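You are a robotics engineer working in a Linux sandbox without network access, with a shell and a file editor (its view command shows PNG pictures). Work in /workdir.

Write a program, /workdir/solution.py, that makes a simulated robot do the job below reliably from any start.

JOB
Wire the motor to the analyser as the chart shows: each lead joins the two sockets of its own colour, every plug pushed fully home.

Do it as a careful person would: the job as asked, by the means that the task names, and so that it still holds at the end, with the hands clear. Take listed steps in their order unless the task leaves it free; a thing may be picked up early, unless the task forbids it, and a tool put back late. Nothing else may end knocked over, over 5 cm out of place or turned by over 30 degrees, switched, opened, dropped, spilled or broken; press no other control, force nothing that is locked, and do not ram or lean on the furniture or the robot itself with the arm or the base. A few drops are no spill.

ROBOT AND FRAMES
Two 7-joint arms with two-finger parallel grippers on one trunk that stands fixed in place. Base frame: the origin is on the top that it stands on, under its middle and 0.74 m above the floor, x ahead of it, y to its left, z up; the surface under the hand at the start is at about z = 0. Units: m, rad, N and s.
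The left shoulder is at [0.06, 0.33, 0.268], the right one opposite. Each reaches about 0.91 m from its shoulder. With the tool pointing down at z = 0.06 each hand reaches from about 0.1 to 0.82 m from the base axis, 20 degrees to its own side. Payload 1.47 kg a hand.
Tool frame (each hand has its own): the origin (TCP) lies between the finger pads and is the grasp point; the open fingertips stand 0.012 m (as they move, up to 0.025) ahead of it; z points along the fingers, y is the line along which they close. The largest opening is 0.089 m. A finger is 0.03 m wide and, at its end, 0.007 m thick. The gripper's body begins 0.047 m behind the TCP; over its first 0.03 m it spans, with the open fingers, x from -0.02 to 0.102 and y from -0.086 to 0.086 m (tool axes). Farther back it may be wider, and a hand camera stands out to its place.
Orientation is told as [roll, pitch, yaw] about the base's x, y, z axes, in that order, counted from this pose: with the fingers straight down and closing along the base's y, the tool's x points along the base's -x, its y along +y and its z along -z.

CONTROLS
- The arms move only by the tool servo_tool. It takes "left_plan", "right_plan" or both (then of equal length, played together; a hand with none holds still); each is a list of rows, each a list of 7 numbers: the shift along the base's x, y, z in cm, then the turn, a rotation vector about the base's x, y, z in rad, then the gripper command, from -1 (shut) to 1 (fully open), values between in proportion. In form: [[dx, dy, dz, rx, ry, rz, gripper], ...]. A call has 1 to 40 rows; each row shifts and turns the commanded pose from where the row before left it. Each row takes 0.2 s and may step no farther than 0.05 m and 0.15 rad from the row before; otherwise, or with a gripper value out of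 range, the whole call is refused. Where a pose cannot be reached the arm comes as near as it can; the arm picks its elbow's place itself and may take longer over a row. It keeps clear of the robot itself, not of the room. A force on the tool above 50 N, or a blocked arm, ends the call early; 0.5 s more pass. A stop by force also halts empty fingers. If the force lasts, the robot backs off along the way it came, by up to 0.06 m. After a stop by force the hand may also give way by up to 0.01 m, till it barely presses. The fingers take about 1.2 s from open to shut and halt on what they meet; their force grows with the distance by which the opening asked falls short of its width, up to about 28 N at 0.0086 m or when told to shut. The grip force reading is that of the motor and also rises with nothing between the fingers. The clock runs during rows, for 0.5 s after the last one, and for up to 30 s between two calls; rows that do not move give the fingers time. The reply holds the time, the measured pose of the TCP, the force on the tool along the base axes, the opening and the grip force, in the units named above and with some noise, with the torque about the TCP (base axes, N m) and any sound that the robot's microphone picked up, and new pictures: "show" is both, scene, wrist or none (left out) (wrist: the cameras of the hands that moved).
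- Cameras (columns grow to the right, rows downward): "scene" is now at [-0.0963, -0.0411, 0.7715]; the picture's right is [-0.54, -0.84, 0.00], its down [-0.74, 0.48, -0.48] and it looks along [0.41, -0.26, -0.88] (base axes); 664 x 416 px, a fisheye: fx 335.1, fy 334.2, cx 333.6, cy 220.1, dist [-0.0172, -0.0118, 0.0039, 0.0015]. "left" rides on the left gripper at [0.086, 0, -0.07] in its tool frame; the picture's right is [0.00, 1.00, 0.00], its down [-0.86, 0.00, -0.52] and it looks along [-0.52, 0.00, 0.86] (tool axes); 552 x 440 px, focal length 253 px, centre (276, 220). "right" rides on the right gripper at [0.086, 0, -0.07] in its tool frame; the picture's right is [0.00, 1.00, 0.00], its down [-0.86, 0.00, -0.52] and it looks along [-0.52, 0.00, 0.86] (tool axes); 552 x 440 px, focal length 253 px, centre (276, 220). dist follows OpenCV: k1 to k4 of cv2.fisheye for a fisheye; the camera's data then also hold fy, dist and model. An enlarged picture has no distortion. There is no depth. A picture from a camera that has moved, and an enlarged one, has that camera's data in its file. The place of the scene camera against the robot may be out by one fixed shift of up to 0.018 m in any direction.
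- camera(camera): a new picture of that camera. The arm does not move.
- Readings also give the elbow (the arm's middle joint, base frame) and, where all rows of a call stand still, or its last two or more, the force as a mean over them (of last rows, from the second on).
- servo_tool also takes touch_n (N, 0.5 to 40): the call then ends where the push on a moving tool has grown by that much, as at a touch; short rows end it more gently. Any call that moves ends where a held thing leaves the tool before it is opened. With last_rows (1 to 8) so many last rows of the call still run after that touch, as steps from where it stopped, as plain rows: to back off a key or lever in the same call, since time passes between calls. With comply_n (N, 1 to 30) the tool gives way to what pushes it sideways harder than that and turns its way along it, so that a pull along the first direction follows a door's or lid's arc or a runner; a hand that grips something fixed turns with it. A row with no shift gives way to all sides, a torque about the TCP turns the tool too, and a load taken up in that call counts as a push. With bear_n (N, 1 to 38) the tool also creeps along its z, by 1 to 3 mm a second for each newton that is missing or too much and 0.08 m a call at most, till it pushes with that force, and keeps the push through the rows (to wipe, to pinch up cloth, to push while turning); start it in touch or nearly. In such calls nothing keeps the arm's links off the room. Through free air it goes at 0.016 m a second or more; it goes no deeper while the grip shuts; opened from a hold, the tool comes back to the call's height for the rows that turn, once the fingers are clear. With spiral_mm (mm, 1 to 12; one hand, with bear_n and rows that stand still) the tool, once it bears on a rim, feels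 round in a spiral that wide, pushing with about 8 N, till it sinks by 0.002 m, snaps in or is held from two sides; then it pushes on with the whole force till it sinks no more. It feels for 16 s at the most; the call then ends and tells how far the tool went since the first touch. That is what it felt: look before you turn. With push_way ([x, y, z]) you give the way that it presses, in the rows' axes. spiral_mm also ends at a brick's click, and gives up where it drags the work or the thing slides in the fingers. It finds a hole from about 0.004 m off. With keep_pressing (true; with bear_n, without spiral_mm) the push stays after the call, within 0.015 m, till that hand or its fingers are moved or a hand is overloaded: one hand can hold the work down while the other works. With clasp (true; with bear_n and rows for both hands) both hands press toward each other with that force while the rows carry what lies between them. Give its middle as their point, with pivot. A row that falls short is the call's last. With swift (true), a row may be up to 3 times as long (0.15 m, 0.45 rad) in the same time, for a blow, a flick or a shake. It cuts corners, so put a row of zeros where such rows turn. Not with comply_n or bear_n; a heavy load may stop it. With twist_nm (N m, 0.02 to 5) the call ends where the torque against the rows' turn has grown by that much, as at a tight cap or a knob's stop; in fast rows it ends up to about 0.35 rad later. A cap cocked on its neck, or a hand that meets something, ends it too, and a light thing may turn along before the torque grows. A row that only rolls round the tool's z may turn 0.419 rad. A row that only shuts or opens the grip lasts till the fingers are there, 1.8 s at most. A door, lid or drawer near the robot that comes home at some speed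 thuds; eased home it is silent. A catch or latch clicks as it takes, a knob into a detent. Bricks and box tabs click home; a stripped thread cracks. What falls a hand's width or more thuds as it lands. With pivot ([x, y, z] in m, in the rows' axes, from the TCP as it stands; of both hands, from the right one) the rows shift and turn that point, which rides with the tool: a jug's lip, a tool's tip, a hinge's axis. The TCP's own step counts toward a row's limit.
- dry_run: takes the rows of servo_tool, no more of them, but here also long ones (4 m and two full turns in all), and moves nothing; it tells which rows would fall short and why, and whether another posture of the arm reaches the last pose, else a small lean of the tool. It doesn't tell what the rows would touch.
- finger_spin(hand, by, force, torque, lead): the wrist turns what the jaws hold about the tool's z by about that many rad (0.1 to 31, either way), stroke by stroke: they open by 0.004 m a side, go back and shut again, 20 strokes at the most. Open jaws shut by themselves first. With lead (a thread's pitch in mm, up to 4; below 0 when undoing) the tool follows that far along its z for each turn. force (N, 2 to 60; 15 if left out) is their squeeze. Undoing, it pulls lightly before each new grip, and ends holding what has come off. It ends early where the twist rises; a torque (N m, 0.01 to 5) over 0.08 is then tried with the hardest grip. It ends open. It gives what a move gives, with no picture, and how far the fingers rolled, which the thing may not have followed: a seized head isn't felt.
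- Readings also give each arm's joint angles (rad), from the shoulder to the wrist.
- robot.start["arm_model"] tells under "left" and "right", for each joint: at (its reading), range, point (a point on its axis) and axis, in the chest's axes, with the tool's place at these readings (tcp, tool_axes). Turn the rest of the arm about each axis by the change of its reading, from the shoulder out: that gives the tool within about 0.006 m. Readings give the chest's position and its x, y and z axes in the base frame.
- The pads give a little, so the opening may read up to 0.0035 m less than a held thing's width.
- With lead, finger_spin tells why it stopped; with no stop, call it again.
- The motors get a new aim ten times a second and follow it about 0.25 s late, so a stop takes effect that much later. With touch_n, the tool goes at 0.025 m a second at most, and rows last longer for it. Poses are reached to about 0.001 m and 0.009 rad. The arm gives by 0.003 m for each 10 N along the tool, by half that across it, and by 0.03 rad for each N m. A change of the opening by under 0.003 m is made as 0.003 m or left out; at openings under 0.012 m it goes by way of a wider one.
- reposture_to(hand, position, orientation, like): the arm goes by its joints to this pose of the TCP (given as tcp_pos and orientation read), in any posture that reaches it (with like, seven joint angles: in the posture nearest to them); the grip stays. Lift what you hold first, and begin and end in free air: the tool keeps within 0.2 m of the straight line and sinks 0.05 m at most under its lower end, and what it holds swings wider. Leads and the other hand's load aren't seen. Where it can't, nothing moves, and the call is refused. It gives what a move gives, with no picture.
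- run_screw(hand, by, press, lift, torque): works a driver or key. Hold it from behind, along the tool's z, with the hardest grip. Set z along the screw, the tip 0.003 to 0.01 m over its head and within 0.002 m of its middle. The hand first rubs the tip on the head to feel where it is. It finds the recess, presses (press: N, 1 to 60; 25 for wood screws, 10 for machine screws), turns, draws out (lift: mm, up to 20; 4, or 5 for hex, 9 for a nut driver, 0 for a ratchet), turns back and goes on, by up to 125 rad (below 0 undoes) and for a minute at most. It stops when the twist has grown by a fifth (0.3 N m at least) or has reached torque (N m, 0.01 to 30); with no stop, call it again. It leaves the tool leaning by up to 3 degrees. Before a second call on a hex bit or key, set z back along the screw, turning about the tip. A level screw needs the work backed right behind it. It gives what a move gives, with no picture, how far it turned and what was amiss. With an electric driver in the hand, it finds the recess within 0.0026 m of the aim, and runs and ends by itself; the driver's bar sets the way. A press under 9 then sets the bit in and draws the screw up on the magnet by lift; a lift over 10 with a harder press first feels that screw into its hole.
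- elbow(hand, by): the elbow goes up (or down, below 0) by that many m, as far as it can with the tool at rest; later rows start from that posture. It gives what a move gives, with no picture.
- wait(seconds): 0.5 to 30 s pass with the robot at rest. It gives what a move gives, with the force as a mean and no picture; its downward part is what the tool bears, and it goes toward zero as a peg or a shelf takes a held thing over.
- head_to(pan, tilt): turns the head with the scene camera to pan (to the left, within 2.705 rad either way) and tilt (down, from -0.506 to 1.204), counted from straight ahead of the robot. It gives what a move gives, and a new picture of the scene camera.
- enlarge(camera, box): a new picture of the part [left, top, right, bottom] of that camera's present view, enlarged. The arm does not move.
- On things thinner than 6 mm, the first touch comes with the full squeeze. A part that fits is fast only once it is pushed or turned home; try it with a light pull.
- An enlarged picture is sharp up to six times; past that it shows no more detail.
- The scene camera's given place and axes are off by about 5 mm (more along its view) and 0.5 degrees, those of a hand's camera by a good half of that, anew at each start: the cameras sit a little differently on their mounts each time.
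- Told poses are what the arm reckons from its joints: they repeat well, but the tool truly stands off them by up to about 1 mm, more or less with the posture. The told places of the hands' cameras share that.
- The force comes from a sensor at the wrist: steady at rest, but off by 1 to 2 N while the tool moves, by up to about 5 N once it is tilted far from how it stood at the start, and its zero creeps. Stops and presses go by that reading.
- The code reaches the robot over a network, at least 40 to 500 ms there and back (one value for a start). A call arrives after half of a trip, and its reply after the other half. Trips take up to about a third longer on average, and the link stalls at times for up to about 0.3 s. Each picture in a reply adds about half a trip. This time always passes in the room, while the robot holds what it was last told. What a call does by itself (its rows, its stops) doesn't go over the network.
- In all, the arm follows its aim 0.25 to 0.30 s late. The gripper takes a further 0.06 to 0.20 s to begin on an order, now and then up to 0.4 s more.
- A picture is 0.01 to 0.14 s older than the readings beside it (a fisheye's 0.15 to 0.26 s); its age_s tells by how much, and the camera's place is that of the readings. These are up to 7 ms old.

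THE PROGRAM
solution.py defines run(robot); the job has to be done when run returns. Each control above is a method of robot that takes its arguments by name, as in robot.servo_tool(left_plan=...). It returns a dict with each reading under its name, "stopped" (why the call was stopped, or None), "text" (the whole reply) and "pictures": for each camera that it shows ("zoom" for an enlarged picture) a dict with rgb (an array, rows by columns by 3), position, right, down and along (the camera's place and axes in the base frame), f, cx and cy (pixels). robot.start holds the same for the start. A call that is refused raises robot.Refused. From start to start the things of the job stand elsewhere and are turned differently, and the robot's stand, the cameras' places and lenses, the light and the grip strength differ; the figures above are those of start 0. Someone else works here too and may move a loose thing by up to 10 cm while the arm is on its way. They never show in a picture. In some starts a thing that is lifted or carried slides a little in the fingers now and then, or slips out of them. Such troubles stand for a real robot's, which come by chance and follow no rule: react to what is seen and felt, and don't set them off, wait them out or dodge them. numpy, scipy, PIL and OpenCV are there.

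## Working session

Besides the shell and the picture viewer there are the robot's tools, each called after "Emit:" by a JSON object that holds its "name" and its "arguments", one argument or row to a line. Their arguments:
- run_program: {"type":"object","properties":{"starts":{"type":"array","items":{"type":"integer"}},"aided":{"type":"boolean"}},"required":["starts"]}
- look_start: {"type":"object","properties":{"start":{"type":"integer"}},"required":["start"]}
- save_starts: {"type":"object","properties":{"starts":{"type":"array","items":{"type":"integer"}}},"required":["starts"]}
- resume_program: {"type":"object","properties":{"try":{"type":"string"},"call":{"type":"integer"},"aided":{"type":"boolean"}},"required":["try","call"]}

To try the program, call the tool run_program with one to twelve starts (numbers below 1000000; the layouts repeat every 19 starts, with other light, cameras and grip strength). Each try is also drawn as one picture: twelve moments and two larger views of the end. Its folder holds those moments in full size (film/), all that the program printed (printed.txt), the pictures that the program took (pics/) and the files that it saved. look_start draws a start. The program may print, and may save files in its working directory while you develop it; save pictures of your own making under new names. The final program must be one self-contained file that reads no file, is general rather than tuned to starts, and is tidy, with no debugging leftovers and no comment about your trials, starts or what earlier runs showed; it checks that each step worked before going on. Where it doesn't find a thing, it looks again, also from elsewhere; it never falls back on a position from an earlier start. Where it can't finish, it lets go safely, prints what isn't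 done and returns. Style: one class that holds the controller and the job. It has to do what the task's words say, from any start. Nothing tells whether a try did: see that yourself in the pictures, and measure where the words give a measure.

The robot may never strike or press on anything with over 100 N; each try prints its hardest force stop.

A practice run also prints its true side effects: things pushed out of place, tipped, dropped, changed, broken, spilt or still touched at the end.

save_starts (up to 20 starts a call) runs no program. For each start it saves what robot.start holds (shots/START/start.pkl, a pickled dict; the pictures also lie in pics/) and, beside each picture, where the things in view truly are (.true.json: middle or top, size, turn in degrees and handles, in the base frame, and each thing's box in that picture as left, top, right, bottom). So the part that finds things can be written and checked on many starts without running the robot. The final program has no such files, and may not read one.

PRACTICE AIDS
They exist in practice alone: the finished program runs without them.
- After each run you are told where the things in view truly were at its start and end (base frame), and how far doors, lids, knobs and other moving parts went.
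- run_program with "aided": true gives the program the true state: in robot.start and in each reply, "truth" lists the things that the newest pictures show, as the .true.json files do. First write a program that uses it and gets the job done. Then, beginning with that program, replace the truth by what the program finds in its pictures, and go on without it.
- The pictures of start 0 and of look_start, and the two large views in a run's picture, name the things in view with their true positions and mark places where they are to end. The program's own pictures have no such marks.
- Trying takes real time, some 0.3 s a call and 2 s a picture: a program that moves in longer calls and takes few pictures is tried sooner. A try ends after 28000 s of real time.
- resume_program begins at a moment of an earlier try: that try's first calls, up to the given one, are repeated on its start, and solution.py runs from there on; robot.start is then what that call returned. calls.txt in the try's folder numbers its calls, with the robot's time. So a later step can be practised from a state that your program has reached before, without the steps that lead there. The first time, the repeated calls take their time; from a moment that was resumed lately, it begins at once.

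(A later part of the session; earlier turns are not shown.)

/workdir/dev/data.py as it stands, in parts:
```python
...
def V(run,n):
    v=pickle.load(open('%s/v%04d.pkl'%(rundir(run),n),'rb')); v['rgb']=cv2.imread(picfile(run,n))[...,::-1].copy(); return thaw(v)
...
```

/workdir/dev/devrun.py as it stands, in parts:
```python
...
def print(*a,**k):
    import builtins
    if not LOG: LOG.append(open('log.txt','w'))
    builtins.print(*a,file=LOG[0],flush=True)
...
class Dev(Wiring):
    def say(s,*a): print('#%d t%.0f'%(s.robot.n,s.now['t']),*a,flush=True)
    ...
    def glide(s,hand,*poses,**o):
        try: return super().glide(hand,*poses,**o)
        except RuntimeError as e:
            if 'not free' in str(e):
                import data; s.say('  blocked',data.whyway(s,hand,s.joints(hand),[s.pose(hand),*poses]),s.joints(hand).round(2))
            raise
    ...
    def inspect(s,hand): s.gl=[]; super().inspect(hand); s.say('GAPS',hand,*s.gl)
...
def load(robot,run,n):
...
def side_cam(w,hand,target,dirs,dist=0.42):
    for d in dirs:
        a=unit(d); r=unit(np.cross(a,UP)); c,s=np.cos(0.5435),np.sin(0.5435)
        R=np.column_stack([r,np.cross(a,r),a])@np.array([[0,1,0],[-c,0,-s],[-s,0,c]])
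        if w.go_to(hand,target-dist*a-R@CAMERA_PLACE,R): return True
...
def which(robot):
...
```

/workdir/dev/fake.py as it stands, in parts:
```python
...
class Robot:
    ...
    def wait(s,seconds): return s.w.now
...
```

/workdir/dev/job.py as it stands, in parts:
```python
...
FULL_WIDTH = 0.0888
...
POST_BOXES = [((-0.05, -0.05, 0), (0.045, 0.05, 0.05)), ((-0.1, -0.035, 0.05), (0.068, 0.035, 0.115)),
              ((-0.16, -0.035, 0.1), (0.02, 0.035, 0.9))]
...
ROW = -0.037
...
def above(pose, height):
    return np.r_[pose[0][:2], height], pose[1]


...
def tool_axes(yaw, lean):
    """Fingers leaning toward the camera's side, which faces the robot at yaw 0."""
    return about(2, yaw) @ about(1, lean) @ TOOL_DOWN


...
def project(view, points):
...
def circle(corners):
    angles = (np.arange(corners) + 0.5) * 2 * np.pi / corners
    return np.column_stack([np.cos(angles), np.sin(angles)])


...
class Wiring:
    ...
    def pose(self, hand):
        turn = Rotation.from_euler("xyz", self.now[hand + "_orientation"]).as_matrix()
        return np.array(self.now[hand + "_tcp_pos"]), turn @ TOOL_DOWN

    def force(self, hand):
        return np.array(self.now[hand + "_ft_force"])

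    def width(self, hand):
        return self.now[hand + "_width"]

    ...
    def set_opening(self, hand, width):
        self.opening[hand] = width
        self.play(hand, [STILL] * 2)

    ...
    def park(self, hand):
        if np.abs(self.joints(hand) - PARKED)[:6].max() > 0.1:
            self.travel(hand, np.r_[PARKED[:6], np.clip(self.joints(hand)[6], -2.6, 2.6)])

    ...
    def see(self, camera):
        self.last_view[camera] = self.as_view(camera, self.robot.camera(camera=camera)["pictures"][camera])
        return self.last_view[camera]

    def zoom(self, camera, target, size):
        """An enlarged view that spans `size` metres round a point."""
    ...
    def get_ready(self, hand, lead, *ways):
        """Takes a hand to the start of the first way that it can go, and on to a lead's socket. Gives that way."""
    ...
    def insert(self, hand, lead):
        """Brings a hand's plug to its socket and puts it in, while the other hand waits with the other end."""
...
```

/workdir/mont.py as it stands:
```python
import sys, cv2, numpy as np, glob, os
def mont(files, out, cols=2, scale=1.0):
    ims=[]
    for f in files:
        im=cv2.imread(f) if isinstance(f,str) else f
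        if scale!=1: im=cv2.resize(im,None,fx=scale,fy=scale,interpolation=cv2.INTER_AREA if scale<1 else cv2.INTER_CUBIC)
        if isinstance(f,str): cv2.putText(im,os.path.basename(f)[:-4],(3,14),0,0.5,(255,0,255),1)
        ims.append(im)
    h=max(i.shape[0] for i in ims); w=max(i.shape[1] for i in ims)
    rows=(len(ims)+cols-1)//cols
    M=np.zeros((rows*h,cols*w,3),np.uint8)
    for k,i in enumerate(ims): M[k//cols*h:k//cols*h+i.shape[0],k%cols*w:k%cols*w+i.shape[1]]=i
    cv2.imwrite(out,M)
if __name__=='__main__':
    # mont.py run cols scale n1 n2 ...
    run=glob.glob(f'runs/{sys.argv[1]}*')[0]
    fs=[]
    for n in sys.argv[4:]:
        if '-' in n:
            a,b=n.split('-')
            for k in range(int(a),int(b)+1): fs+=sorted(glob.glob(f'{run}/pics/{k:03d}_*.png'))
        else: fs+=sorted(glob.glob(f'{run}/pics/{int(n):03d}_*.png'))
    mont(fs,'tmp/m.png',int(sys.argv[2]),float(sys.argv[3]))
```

View /workdir/tmp/m.png

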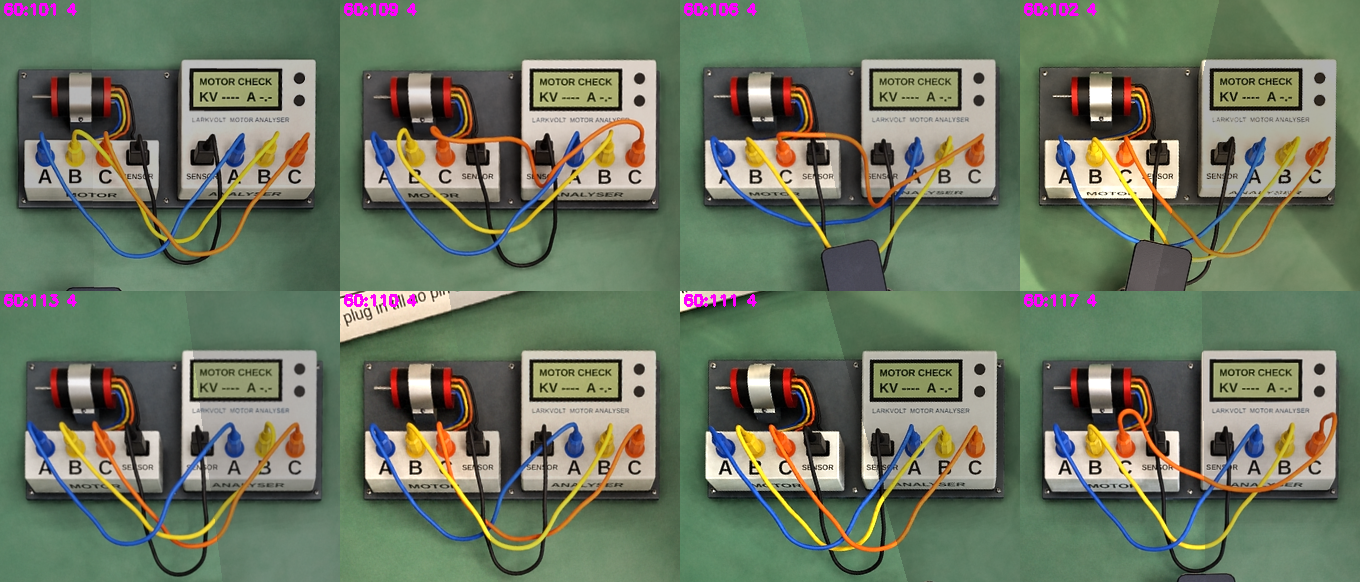

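```bash
cd /workdir; cat > dev/exp.py <<'E'
import devrun
from devrun import *
def cord(w,tag):
    w.now=w.robot.wait(seconds=2); w.see('scene'); o,R=w.rig
    for t in w.robot.truth:
        if t['name'] in('sensor lead',): w.say(tag,t['name'][:3],(((np.array(t['corners'])-o)@R-(ROW,0,0))*1000).round().astype(int).tolist(),t['top_z'])
def go(robot):
    w=load(robot,*which(robot)); o,R=w.rig
    cord(w,'start')
    if side_cam(w,'right',np.array([0.06,0,0.06]),[(0,1,-0.55),(0,1,-0.8),(-0.2,1,-0.9)],0.4):
        w.zoom('right',np.array([0.06,0,0.06]),0.3)
    w.park('right')
    def at(x,y,z,yaw=np.pi,lean=-0.3): return o+R@(ROW+x,y,z),R@tool_axes(yaw,lean)
    def do(tag,hand,way):
        try:
            w.set_opening(hand,0.0)
            w.get_ready(hand,None,way); 
            hit=w.glide(hand,*way[1:],pace=0.01,touch=6); w.say('hit',hit,w.pose(hand)[0])
            if hit: w.glide(hand,above(w.pose(hand),0.2),pace=0.01)
            w.park(hand)
        except w.troubles as e: w.say('FAIL',e)
        cord(w,tag)
        if side_cam(w,'right',np.array([0.1,0,0.06]),[(0,1,-0.55),(0,1,-0.8),(-0.2,1,-0.9)],0.4):
            w.zoom('right',np.array([0.1,0,0.06]),0.3)
        w.park('right')
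    do('side','right',[at(-0.02,0,0.22),at(-0.065,0,0.13),at(-0.065,0,0.075),at(-0.065,-0.08,0.075),at(-0.065,-0.08,0.13),at(-0.02,-0.08,0.22)])
    do('side2','left',[at(-0.02,0,0.22),at(-0.065,0,0.13),at(-0.065,0,0.06),at(-0.06,0.1,0.06),at(-0.06,0.1,0.13),at(-0.02,0.1,0.22)])
E
cat > solution.py <<'E'
import sys; sys.path.insert(0,'/workdir/dev'); import exp
def run(robot): exp.go(robot)
E
sed -n 565,573p runs/060_start106/calls.txt | cut -c1-120
```

```text
565 995.4 s reposture_to
566 997.4 s servo_tool
567 1001.8 s reposture_to
568 1001.9 s enlarge
569 1003.8 s reposture_to
570 1005.0 s wait
571 1005.0 s enlarge
572 1005.1 s enlarge
573 1005.7 s enlarge
```

Emit:
{"name": "resume_program", "arguments": {
  "try": "060_start106",
  "call": 570,
  "aided": true
}}

```text
start 106: the program ran to its end; ended at 1065 s after 20 calls; force stops 0; side effects: none; picture: runs/061_start106/film.png
truly, at the start (base frame, m): blue phase lead middle [0.378, -0.234, 0.042]; blue phase plug middle [0.302, -0.218, 0.006], turned 86.0 degrees; blue phase plug middle [0.3, -0.26, 0.006], turned 86.0 degrees; yellow phase lead middle [0.331, 0.351, 0.003]; yellow phase plug middle [0.23, 0.311, 0.006], turned 122.0 degrees; yellow phase plug middle [0.252, 0.276, 0.006], turned 122.0 degrees; orange phase lead middle [0.237, 0.238, 0.003]; orange phase plug middle [0.129, 0.23, 0.006], turned 105.0 degrees; orange phase plug middle [0.14, 0.189, 0.006], turned 105.0 degrees; sensor lead middle [0.296, -0.317, 0.003]; sensor plug middle [0.2, -0.361, 0.006], turned 125.0 degrees; sensor plug middle [0.224, -0.395, 0.006], turned 125.0 degrees; wiring chart middle [0.497, -0.076, 0.133], turned -98.0 degrees; motor test rig middle [0.208, -0.027, 0.027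], turned -102.0 degrees
truly, at the end (base frame, m): blue phase lead middle [0.141, 0.019, 0.068]; blue phase plug middle [0.16, -0.083, 0.054], turned -40.0 degrees; blue phase plug middle [0.198, 0.102, 0.055], turned 173.0 degrees; yellow phase lead middle [0.331, 0.351, 0.003]; yellow phase plug middle [0.23, 0.311, 0.006], turned 122.0 degrees; yellow phase plug middle [0.252, 0.276, 0.006], turned 122.0 degrees; orange phase lead middle [0.237, 0.238, 0.003]; orange phase plug middle [0.129, 0.23, 0.006], turned 105.0 degrees; orange phase plug middle [0.14, 0.189, 0.006], turned 105.0 degrees; sensor lead middle [0.114, 0.01, 0.09]; wiring chart middle [0.497, -0.076, 0.133], turned -98.0 degrees
```

```bash
cd /workdir; cut -c1-220 runs/061_start106/log.txt; ls runs/061_start106/pics | grep png
```

```text
resuming 060_start106 570
#572 t1008 start sen [[-116, -32, 64], [1, -32, 77], [3, 32, 82], [-120, 9, 53]] 0.102
#578 t1031 hit False [ 0.1363 -0.0954  0.2188]
#581 t1036 side sen [[-122, -4, 52], [-114, -41, 63], [1, -32, 77], [2, 32, 82]] 0.101
#587 t1060 hit False [0.1722 0.0811 0.2209]
#590 t1065 side2 sen [[-123, 12, 78], [1, -31, 77], [0, 38, 83], [-100, 64, 84]] 0.102
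626_scene.png
635_scene.png
644_scene.png
```

```bash
cd /workdir; python3 - <<'E'
import cv2,numpy as np
ims=[cv2.resize(cv2.imread('runs/061_start106/pics/%d_scene.png'%n)[170:350,250:430],None,fx=2.6,fy=2.6,interpolation=cv2.INTER_CUBIC) for n in (626,635,644)]
cv2.imwrite('tmp/m.png',np.hstack(ims))
E
ls runs/061_start106/film runs/061_start106; grep -n "pics" -r dev/*.py | head -5
```

```text
runs/061_start106:
calls.txt
film
film.png
joints.txt
log.txt
pics
printed.txt
solution.py
v0572.pkl
v0581.pkl
v0590.pkl

runs/061_start106/film:
00_0s.png
01_39s.png
02_78s.png
03_133s.png
04_198s.png
05_282s.png
06_396s.png
07_546s.png
08_758s.png
09_891s.png
10_1008s.png
11_1065s.png
dev/data.py:7:def truth(s): return json.load(open(f'/workdir/shots/{s%19}/pics/000_scene.true.json'))['things']
dev/data.py:52:    fs=[f for f in sorted(glob.glob(d+'/pics/*.png'),key=lambda f:int(os.path.basename(f).split('_')[0])) if '/000_' not in f]
```

View /workdir/tmp/m.png

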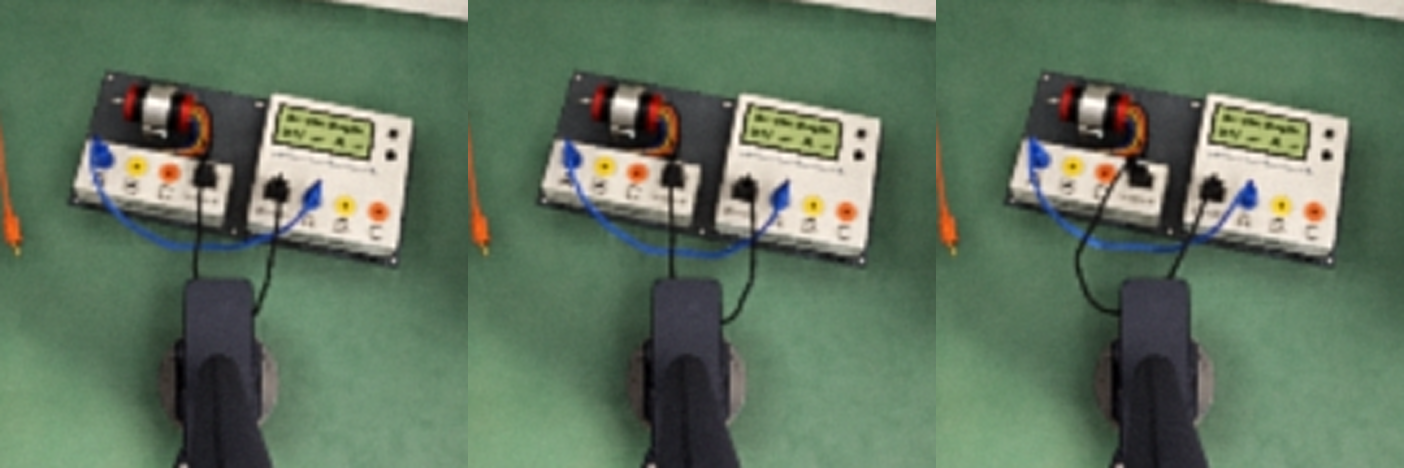

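```bash
cd /workdir; grep enlarge runs/060_start106/calls.txt | awk '{printf "%s ",$1}'; echo; python3 - <<'E'
import sys; sys.path.insert(0,'/workdir/dev')
from data import *
ims=[]
for run in ('060_start106','060_start102','058_start103'):
  for f in sorted(glob.glob('runs/%s/v*.pkl'%run)):
    v=pickle.load(open(f,'rb'))
    if v['camera']=='scene': continue
    uv=project(v,np.array([[0.05,0,0.06]]))[0]; d=(np.array([0.05,0,0.06])-v['position'])@v['axes'][:,2]
    if d>0 and 60<uv[0]<500 and 60<uv[1]<380: print(run,v['n'],v['camera'],v['position'].round(2),uv.round(),round(v['f']))
E
```

```text
6 8 11 13 16 17 19 20 26 43 45 48 56 58 61 66 69 72 102 104 107 112 118 142 144 147 152 182 184 187 192 198 223 225 228 234 240 258 268 287 296 312 321 340 348 356 360 363 364 365 366 371 387 389 392 396 398 401 406 411 433 435 438 444 449 467 478 496 505 523 530 546 556 564 568 571 572 573 574 579 595 597 600 605 610 632 634 637 641 643 646 651 656 675 685 702 711 727 735 766 774 782 786 789 790 791 792 797 814 816 819 824 829 851 853 856 861 866 885 896 915 923 939 949 969 976 984 988 991 992 993 994 
060_start106 8 left [ 0.28 -0.04  0.29] [284. 352.] 317
060_start106 13 right [ 0.28 -0.04  0.29] [281. 351.] 317
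060_start106 102 left [0.41 0.17 0.45] [ 94. 111.] 650
060_start106 144 right [ 0.41 -0.16  0.45] [480.  98.] 650
060_start106 258 right [ 0.28 -0.11  0.11] [124. 326.] 607
060_start106 268 right [ 0.27 -0.1   0.09] [123. 285.] 536
060_start106 287 right [ 0.28 -0.11  0.08] [124. 262.] 581
060_start106 296 right [ 0.28 -0.11  0.08] [129. 254.] 576
060_start106 467 right [ 0.28 -0.08  0.11] [203. 320.] 598
060_start106 478 right [ 0.27 -0.07  0.08] [200. 267.] 532
060_start106 496 right [ 0.28 -0.07  0.08] [197. 260.] 574
060_start106 505 right [ 0.28 -0.07  0.08] [201. 253.] 569
060_start106 523 left [ 0.31 -0.01  0.11] [372. 319.] 591
060_start106 530 left [ 0.3  -0.01  0.08] [363. 259.] 520
060_start106 546 left [ 0.31 -0.01  0.08] [365. 249.] 558
060_start106 556 left [ 0.31 -0.01  0.08] [370. 235.] 569
060_start106 939 left [0.31 0.02 0.12] [452. 329.] 596
060_start106 949 left [0.31 0.02 0.1 ] [434. 290.] 534
060_start106 969 left [0.32 0.02 0.09] [439. 262.] 556
060_start106 976 left [0.32 0.02 0.08] [450. 257.] 574
060_start102 8 left [0.29 0.01 0.29] [236. 357.] 317
060_start102 13 right [0.28 0.02 0.29] [244. 352.] 318
060_start102 113 left [0.29 0.05 0.11] [280. 312.] 591
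060_start102 123 left [0.29 0.05 0.09] [276. 268.] 526
060_start102 140 left [0.3  0.05 0.08] [274. 250.] 569
060_start102 149 left [0.3  0.05 0.08] [276. 237.] 574
060_start102 165 right [ 0.3  -0.01  0.11] [114. 312.] 596
060_start102 172 right [ 0.29 -0.01  0.08] [121. 250.] 530
060_start102 189 right [ 0.29 -0.01  0.08] [115. 250.] 529
060_start102 212 right [ 0.3  -0.01  0.08] [107. 256.] 567
060_start102 219 right [ 0.3  -0.01  0.08] [114. 250.] 558
060_start102 328 left [0.28 0.11 0.11] [430. 324.] 598
060_start102 338 left [0.27 0.11 0.09] [414. 283.] 536
060_start102 355 left [0.28 0.12 0.09] [421. 265.] 567
060_start102 363 left [0.28 0.12 0.08] [425. 255.] 578
060_start102 608 right [ 0.41 -0.16  0.45] [481.  96.] 652
060_start102 707 left [0.27 0.14 0.1 ] [482. 295.] 536
060_start102 724 left [0.28 0.15 0.09] [491. 278.] 574
060_start102 731 left [0.28 0.15 0.09] [498. 269.] 585
060_start102 895 left [0.29 0.08 0.11] [357. 325.] 601
060_start102 905 left [0.28 0.08 0.09] [347. 269.] 529
060_start102 925 left [0.29 0.09 0.08] [349. 244.] 561
060_start102 932 left [0.29 0.09 0.07] [354. 237.] 574
058_start103 8 left [ 0.27 -0.04  0.29] [217. 344.] 317
058_start103 13 right [ 0.27 -0.03  0.29] [226. 344.] 317
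058_start103 153 right [ 0.28 -0.06  0.13] [ 62. 380.] 614
058_start103 165 right [ 0.27 -0.06  0.1 ] [ 73. 318.] 526
058_start103 182 right [ 0.27 -0.06  0.09] [ 70. 307.] 524
058_start103 200 right [ 0.29 -0.06  0.09] [ 61. 289.] 578
058_start103 208 right [ 0.29 -0.06  0.08] [ 70. 279.] 556
058_start103 224 left [0.29 0.   0.11] [228. 318.] 591
058_start103 233 left [ 0.28 -0.    0.08] [220. 260.] 526
058_start103 247 left [0.29 0.   0.11] [225. 332.] 604
058_start103 259 left [0.26 0.   0.1 ] [246. 290.] 432
058_start103 269 left [ 0.28 -0.    0.08] [221. 262.] 518
058_start103 292 left [0.28 0.   0.08] [215. 265.] 545
058_start103 314 left [0.29 0.   0.09] [230. 273.] 571
058_start103 432 left [0.28 0.06 0.11] [389. 328.] 601
058_start103 440 left [0.28 0.06 0.09] [365. 284.] 534
058_start103 460 left [0.28 0.06 0.08] [370. 263.] 558
058_start103 461 left [0.28 0.06 0.08] [389. 264.] 570
058_start103 693 left [0.28 0.09 0.11] [463. 329.] 591
058_start103 703 left [0.27 0.09 0.09] [435. 282.] 526
058_start103 722 left [0.28 0.09 0.08] [440. 254.] 556
058_start103 743 left [0.28 0.09 0.08] [464. 269.] 561
058_start103 906 left [0.28 0.03 0.11] [312. 325.] 598
058_start103 916 left [0.28 0.03 0.09] [295. 281.] 528
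058_start103 935 left [0.29 0.03 0.08] [296. 259.] 561
058_start103 954 left [0.28 0.03 0.09] [312. 276.] 567
058_start103 994 left [0.29 0.   0.11] [227. 316.] 591
058_start103 1005 left [ 0.32 -0.    0.11] [236. 308.] 436
058_start103 1018 left [ 0.28 -0.    0.09] [220. 274.] 528
058_start103 1038 left [ 0.29 -0.    0.08] [219. 252.] 571
058_start103 1047 left [ 0.29 -0.    0.07] [234. 244.] 578
```

```bash
cd /workdir; python3 - <<'E'
import sys; sys.path.insert(0,'/workdir/dev')
from data import *
ims=[]
for run,n in (('060_start106',8),('060_start106',258),('060_start106',939),('060_start102',895),('060_start106',988),('060_start106',984)):
    v=V(run,n); im=(np.clip(v['rgb']/255,0,1)**0.6*255).astype(np.uint8)[...,::-1].copy()
    for lo,hi in POST_BOXES:
        c=np.array(list(product(*zip(lo,hi)))); uv=project(v,c)
        for i in range(8):
            for j in range(i):
                if (c[i]!=c[j]).sum()==1: cv2.line(im,tuple(uv[i].astype(int).tolist()),tuple(uv[j].astype(int).tolist()),(255,0,255),1)
    ims.append(im)
mont(ims,'tmp/m.png',3,1)
E
```

```text
(no output)
```

View /workdir/tmp/m.png

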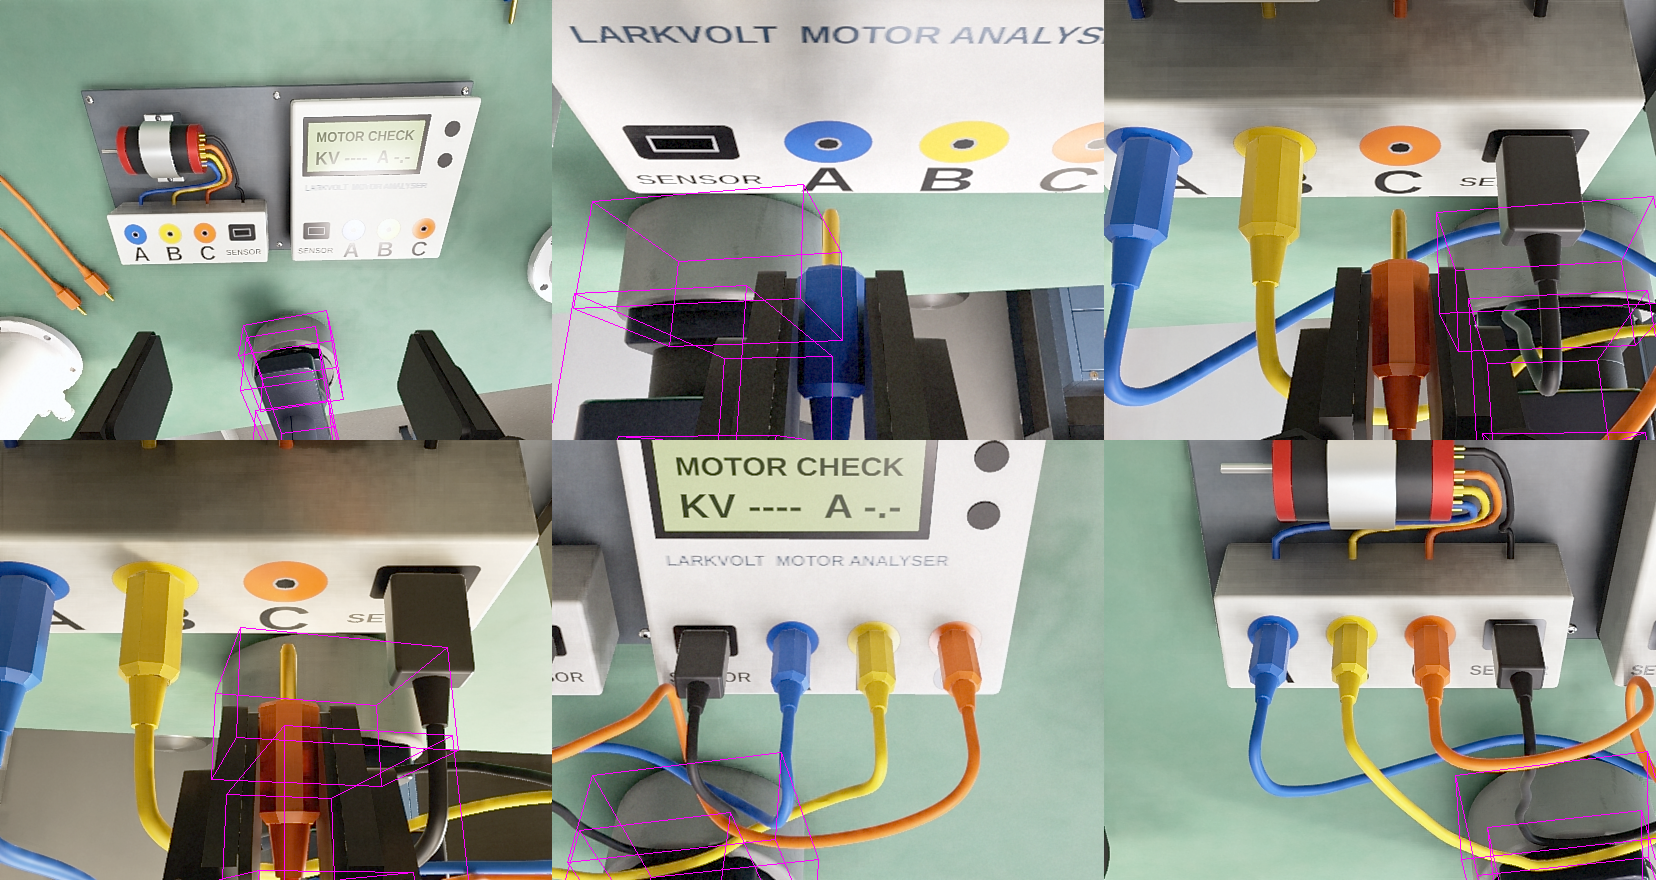

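```bash
cd /workdir; for r in 060_start101 060_start109 058_start107 057_start74 057_start75 060_start102 060_start105 060_start106 060_start110 060_start111 060_start113 060_start117 060_start80 060_start89; do echo -n "$r: "; awk '/== black/{f=1} /== (yellow|blue|orange)/{f=0} f&&/PICKED|CAUGHT|HANDED| IN |FAIL|UNPL|TIPPED/' runs/$r/log.txt | sed -E 's/^#[0-9]+ t[0-9]+ //; s/PICKED black.*\(.(l|r)(eft|ight).*/P\1/; s/CAUGHT (l|r).*/C\1/; s/HANDED (l|r).*/H\1/; s/IN .*(motor|analyser).*/IN-\1/; s/FAIL.*/F/' | tr '\n' ' '; grep -m1 PICKED runs/$r/log.txt | awk '{print "first:",$4}'; done
```

```text
060_start101: Pr Cl Hr Cr IN-analyser IN-motor first: black
060_start109: Pr Cl Hr Cr IN-analyser IN-motor first: black
058_start107: Pr Cl Hr Cr IN-analyser IN-motor first: black
057_start74: Pr Cl Hr Cr IN-analyser IN-motor first: black
057_start75: Pr Cl Hr Cr IN-analyser IN-motor first: black
060_start102: Pl Cr Hl Cl IN-motor IN-analyser first: black
060_start105: Pl Cr Hl Cl IN-motor IN-analyser first: blue
060_start106: Pr Cl Hr Cr IN-analyser IN-motor first: blue
060_start110: Pr Cl Hr Cr IN-analyser IN-motor first: blue
060_start111: Pr Cl Hr Cr IN-analyser IN-motor first: black
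060_start113: Pr Cl Hr Cr IN-analyser IN-motor first: black
060_start117: Pr Cl Hr Cr IN-analyser IN-motor first: black
060_start80: Pr Cl Hr Cr IN-analyser IN-motor first: black
060_start89: Pl Cr Hl Cl IN-motor IN-analyser first: blue
```

```bash
cd /workdir; cat > dev/exp.py <<'E'
import devrun
from devrun import *
def cord(w,tag):
    w.now=w.robot.wait(seconds=2); w.zoom('scene',w.rig[0]-(0.07,0,-0.04),0.3); o,R=w.rig
    for t in w.robot.truth:
        if t['name'] in('sensor lead','blue phase lead'): w.say(tag,t['name'][:3],(((np.array(t['corners'])-o)@R-(ROW,0,0))*1000).round().astype(int).tolist(),t['top_z'])
def go(robot):
    w=load(robot,*which(robot)); o,R=w.rig
    cord(w,'start')
    def at(x,z,lean): return o+R@(ROW+x,0,z),R@tool_axes(np.pi,lean)
    hand='left'
    way=[at(-0.02,0.22,-0.6),at(-0.062,0.13,-0.6),at(-0.065,0.085,-0.6),at(-0.056,0.045,-0.4)]
    w.set_opening(hand,FULL_WIDTH); w.get_ready(hand,None,way)
    w.say(w.glide(hand,*way[1:3],pace=0.01,touch=6),w.pose(hand)[0]); w.see(hand)
    w.set_opening(hand,0); w.say('width',w.width(hand),w.force(hand)); w.see(hand)
    w.say(w.glide(hand,way[3],pace=0.005,touch=5),w.pose(hand)[0],w.force(hand)); w.see(hand); cord(w,'low')
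    w.set_opening(hand,0.07); w.see(hand)
    w.glide(hand,way[1],way[0],pace=0.01,touch=8); w.see(hand); w.park(hand)
    cord(w,'after')
    w.inspect('left'); w.inspect('right'); cord(w,'end')
E
```

```text
(no output)
```

Emit:
{"name": "resume_program", "arguments": {
  "try": "060_start106",
  "call": 570,
  "aided": true
}}

```text
start 106: the program ran to its end; ended at 1057 s after 31 calls; force stops 0; side effects: sensor lead is still touched; picture: runs/062_start106/film.png
truly, at the start (base frame, m): blue phase lead middle [0.378, -0.234, 0.042]; blue phase plug middle [0.302, -0.218, 0.006], turned 86.0 degrees; blue phase plug middle [0.3, -0.26, 0.006], turned 86.0 degrees; yellow phase lead middle [0.331, 0.351, 0.003]; yellow phase plug middle [0.23, 0.311, 0.006], turned 122.0 degrees; yellow phase plug middle [0.252, 0.276, 0.006], turned 122.0 degrees; orange phase lead middle [0.237, 0.238, 0.003]; orange phase plug middle [0.129, 0.23, 0.006], turned 105.0 degrees; orange phase plug middle [0.14, 0.189, 0.006], turned 105.0 degrees; sensor lead middle [0.296, -0.317, 0.003]; sensor plug middle [0.2, -0.361, 0.006], turned 125.0 degrees; sensor plug middle [0.224, -0.395, 0.006], turned 125.0 degrees; wiring chart middle [0.497, -0.076, 0.133], turned -98.0 degrees; motor test rig middle [0.208, -0.027, 0.027], turned -102.0 degrees
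truly, at the end (base frame, m): blue phase lead middle [0.144, 0.012, 0.076]; blue phase plug middle [0.16, -0.083, 0.054], turned -38.0 degrees; blue phase plug middle [0.198, 0.101, 0.055], turned 170.0 degrees; yellow phase lead middle [0.331, 0.351, 0.003]; yellow phase plug middle [0.23, 0.311, 0.006], turned 122.0 degrees; yellow phase plug middle [0.252, 0.276, 0.006], turned 122.0 degrees; orange phase lead middle [0.237, 0.238, 0.003]; orange phase plug middle [0.129, 0.23, 0.006], turned 105.0 degrees; orange phase plug middle [0.14, 0.189, 0.006], turned 105.0 degrees; sensor lead middle [0.109, -0.007, 0.07]; sensor plug middle [0.166, -0.052, 0.057], turned -102.0 degrees; sensor plug middle [0.179, 0.011, 0.057], turned -100.0 degrees; wiring chart middle [0.497, -0.076, 0.133], turned -98.0 degrees
```

```bash
cd /workdir; d=$(ls -d runs/* | tail -1); cut -c1-220 $d/log.txt; tail -5 $d/printed.txt; python3 - $d <<'E'
import sys,glob,cv2; sys.path.insert(0,'/workdir')
from mont import mont
fs=sorted(glob.glob(sys.argv[1]+'/pics/*.png'))[-12:]
mont([cv2.resize(cv2.imread(f),(414,330)) for f in fs],'tmp/m.png',4,1)
E
```

```text
resuming 060_start106 570
#572 t1008 start blu [[-39, -50, 96], [0, -64, 77], [2, 125, 92], [-43, 111, 83]] 0.11
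#572 t1008 start sen [[-116, -32, 64], [1, -32, 77], [3, 32, 82], [-120, 9, 53]] 0.102
#576 t1019 False [ 0.1088 -0.0081  0.0847]
#578 t1025 width 0.0036 [1.9 0.2 0. ]
#580 t1027 True [ 0.1141 -0.0086  0.0607] [1.3 0.4 2.1]
#583 t1030 low blu [[-34, -51, 93], [0, -64, 77], [2, 124, 78], [-38, 112, 83]] 0.109
#583 t1030 low sen [[-124, -7, 57], [0, -31, 77], [1, 31, 77], [-125, 9, 46]] 0.092
#591 t1045 after blu [[-44, -52, 96], [0, -64, 77], [1, 125, 92], [-36, 114, 86]] 0.111
#591 t1045 after sen [[-131, -17, 56], [0, -31, 77], [1, 32, 77], [-132, 11, 48]] 0.094
#595 t1049 GAPS left blu 0.1(0.24) bla 0.3(0.27)
#599 t1054 GAPS right blu 0.0(0.18) bla 0.0(0.24)
#601 t1057 end blu [[-44, -52, 96], [0, -64, 77], [1, 125, 92], [-36, 114, 86]] 0.111
#601 t1057 end sen [[-131, -17, 56], [0, -31, 77], [1, 32, 77], [-132, 11, 48]] 0.094
```

View /workdir/tmp/m.png

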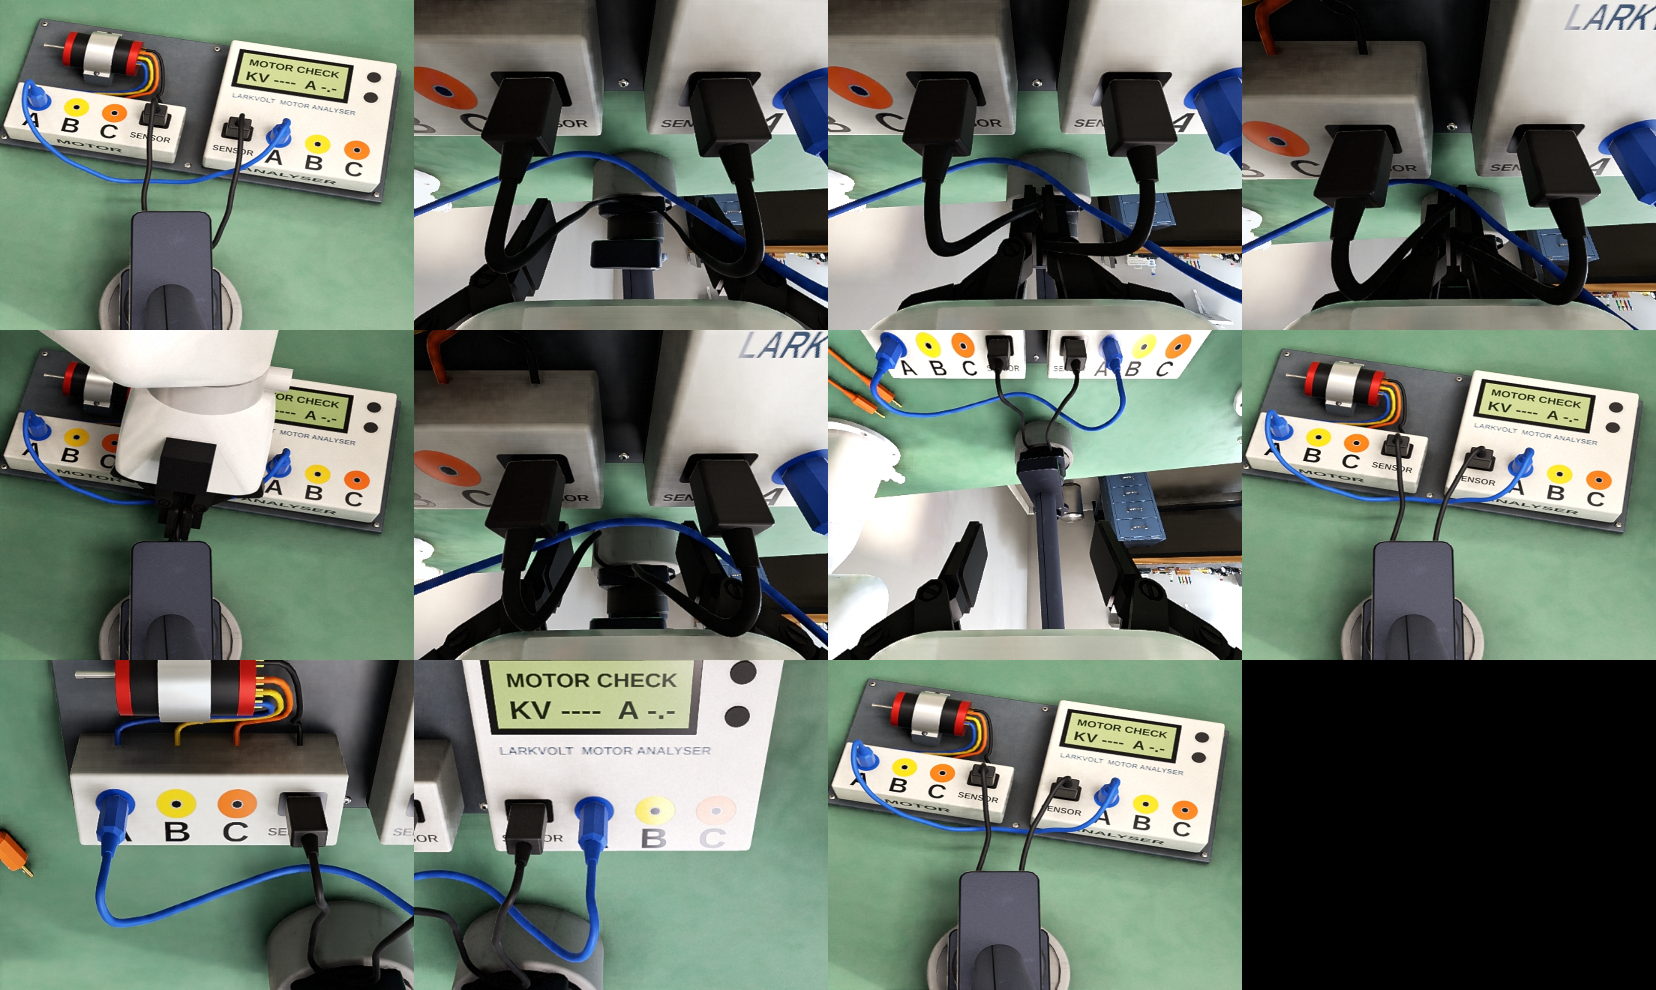

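```bash
cd /workdir; cat > dev/exp.py <<'E'
import devrun
from devrun import *
def cord(w,tag):
    w.now=w.robot.wait(seconds=2); w.zoom('scene',w.rig[0]-(0.07,0,-0.04),0.3); o,R=w.rig
    for t in w.robot.truth:
        if t['name'] in('sensor lead','blue phase lead'): w.say(tag,t['name'][:3],(((np.array(t['corners'])-o)@R-(ROW,0,0))*1000).round().astype(int).tolist(),t['top_z'])
def go(robot):
    w=load(robot,*which(robot)); o,R=w.rig
    cord(w,'start')
    def at(x,z,lean): return o+R@(ROW+x,0,z),R@tool_axes(np.pi,lean)
    hand='left'
    way=[at(-0.02,0.22,-0.6),at(-0.062,0.13,-0.7),at(-0.068,0.085,-0.7),at(-0.035,0.115,-0.4),at(-0.038,0.09,0.0),at(-0.03,0.2,0)]
    w.set_opening(hand,FULL_WIDTH); w.get_ready(hand,None,way)
    w.say(w.glide(hand,*way[1:3],pace=0.01,touch=6),w.pose(hand)[0]); w.see(hand)
    w.set_opening(hand,0); w.say('width',w.width(hand),w.force(hand)); w.see(hand)
    w.say(w.glide(hand,*way[3:5],pace=0.005,touch=5),w.pose(hand)[0],w.force(hand)); w.see(hand); cord(w,'low')
    w.set_opening(hand,0.07); w.see(hand)
    w.glide(hand,way[5],pace=0.01,touch=8); w.see(hand); w.park(hand)
    cord(w,'after')
    w.inspect('left'); w.inspect('right'); cord(w,'end')
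E
cat > last.sh <<'E'
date; d=$(ls -d runs/* | tail -1); cut -c1-220 $d/log.txt; tail -5 $d/printed.txt; python3 - $d <<'F'
import sys,glob,cv2; sys.path.insert(0,'/workdir')
from mont import mont
fs=sorted(glob.glob(sys.argv[1]+'/pics/*.png'))[-12:]
mont([cv2.resize(cv2.imread(f),(345,275)) for f in fs],'tmp/m.png',4,1)
F
E
chmod +x last.sh
```

```text
(no output)
```

Emit:
{"name": "resume_program", "arguments": {
  "try": "060_start106",
  "call": 570,
  "aided": true
}}

```text
start 106: the program ran to its end; ended at 1058 s after 30 calls; force stops 0; side effects: none; picture: runs/063_start106/film.png
truly, at the start (base frame, m): blue phase lead middle [0.378, -0.234, 0.042]; blue phase plug middle [0.302, -0.218, 0.006], turned 86.0 degrees; blue phase plug middle [0.3, -0.26, 0.006], turned 86.0 degrees; yellow phase lead middle [0.331, 0.351, 0.003]; yellow phase plug middle [0.23, 0.311, 0.006], turned 122.0 degrees; yellow phase plug middle [0.252, 0.276, 0.006], turned 122.0 degrees; orange phase lead middle [0.237, 0.238, 0.003]; orange phase plug middle [0.129, 0.23, 0.006], turned 105.0 degrees; orange phase plug middle [0.14, 0.189, 0.006], turned 105.0 degrees; sensor lead middle [0.296, -0.317, 0.003]; sensor plug middle [0.2, -0.361, 0.006], turned 125.0 degrees; sensor plug middle [0.224, -0.395, 0.006], turned 125.0 degrees; wiring chart middle [0.497, -0.076, 0.133], turned -98.0 degrees; motor test rig middle [0.208, -0.027, 0.027], turned -102.0 degrees
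truly, at the end (base frame, m): blue phase lead middle [0.141, 0.017, 0.076]; blue phase plug middle [0.16, -0.083, 0.054], turned -38.0 degrees; blue phase plug middle [0.198, 0.101, 0.055], turned 170.0 degrees; yellow phase lead middle [0.331, 0.351, 0.003]; yellow phase plug middle [0.23, 0.311, 0.006], turned 122.0 degrees; yellow phase plug middle [0.252, 0.276, 0.006], turned 122.0 degrees; orange phase lead middle [0.237, 0.238, 0.003]; orange phase plug middle [0.129, 0.23, 0.006], turned 105.0 degrees; orange phase plug middle [0.14, 0.189, 0.006], turned 105.0 degrees; sensor lead middle [0.126, -0.019, 0.07]; sensor plug middle [0.166, -0.052, 0.057], turned -101.0 degrees; sensor plug middle [0.18, 0.011, 0.057], turned -100.0 degrees; wiring chart middle [0.497, -0.076, 0.133], turned -98.0 degrees
```

```bash
cd /workdir; ./last.sh
```

```text
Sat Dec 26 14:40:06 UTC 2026
resuming 060_start106 570
#572 t1008 start blu [[-39, -50, 96], [0, -64, 77], [2, 125, 92], [-43, 111, 83]] 0.11
#572 t1008 start sen [[-116, -32, 64], [1, -32, 77], [3, 32, 82], [-120, 9, 53]] 0.102
#576 t1019 False [ 0.1055 -0.0077  0.085 ]
#578 t1024 width 0.0036 [ 2.2 -0.2 -0.1]
#580 t1029 False [ 0.1338 -0.0129  0.0899] [-0.8  0.4 -0.6]
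#583 t1032 low blu [[-35, -51, 94], [0, -64, 77], [2, 124, 78], [-37, 112, 82]] 0.109
#583 t1032 low sen [[-66, -6, 34], [2, -31, 82], [6, 36, 96], [-58, 14, 19]] 0.111
#590 t1044 after blu [[-40, -49, 95], [0, -64, 77], [2, 125, 92], [-42, 111, 83]] 0.11
#590 t1044 after sen [[-84, -30, 27], [-1, -34, 78], [3, 34, 96], [-80, 3, 21]] 0.105
#594 t1050 GAPS left blu 0.1(0.22) bla 0.0(0.21)
#598 t1055 GAPS right blu 0.0(0.20) bla 0.3(0.24)
#600 t1058 end blu [[-40, -49, 95], [0, -64, 77], [2, 125, 92], [-42, 111, 83]] 0.11
#600 t1058 end sen [[-84, -30, 27], [-1, -34, 78], [3, 34, 96], [-80, 3, 21]] 0.105
```

View /workdir/tmp/m.png

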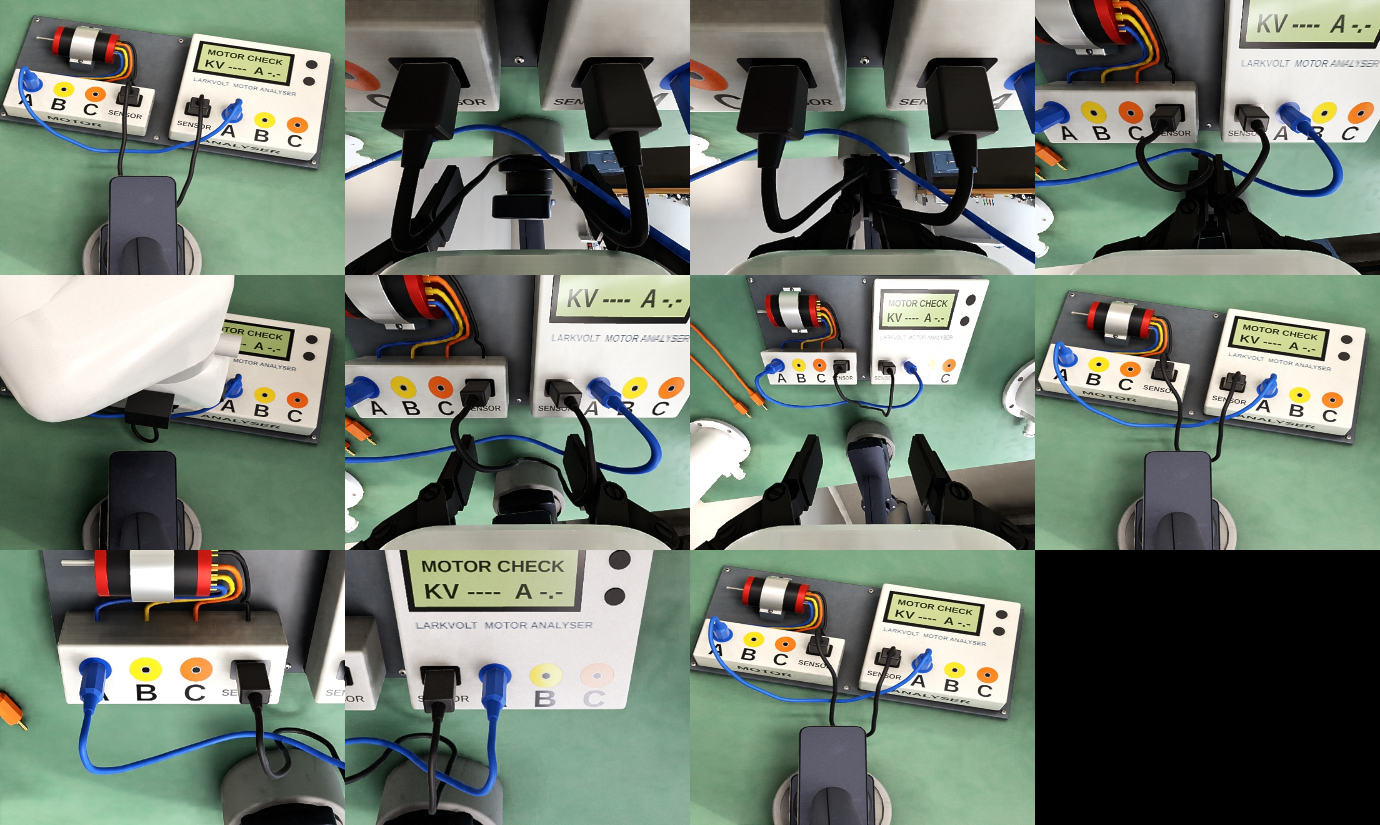

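```bash
cd /workdir; python3 - <<'E'
import sys; sys.path.insert(0,'/workdir/dev')
from data import *
d='runs/063_start106'; fs=sorted(glob.glob(d+'/pics/*.png')); vs=sorted(glob.glob(d+'/v*.pkl')); print(len(fs),len(vs))
ims=[]
for k,c in ((0,None),(1,None),(6,None)):
    v=pickle.load(open(vs[k],'rb')); im=cv2.imread(fs[k]); im=((im/255)**0.5*255).astype(np.uint8); s=4 if k else 2
    im=cv2.resize(im,None,fx=s,fy=s,interpolation=cv2.INTER_CUBIC)
    lo,hi=(0.03,-0.027,0.09),(0.064,0.027,0.112)
    c=np.array(list(product(*zip(lo,hi)))); uv=project(v,c)*s
    for i in range(8):
        for j in range(i):
            if (c[i]!=c[j]).sum()==1: cv2.line(im,tuple(uv[i].astype(int).tolist()),tuple(uv[j].astype(int).tolist()),(255,0,255),1)
    for z in (0,0.046):
        for u in project(v,np.c_[0.052*circle(40),np.full(40,z)])*s: cv2.circle(im,tuple(u.astype(int).tolist()),1,(0,255,255),-1)
    m=project(v,np.array([[0.05,0,0.07]]))[0]*s
    ims.append(cv2.getRectSubPix(im,(520,560),(float(m[0]),float(m[1]))))
cv2.imwrite('tmp/m.png',np.hstack(ims))
E
```

```text
11 11
```

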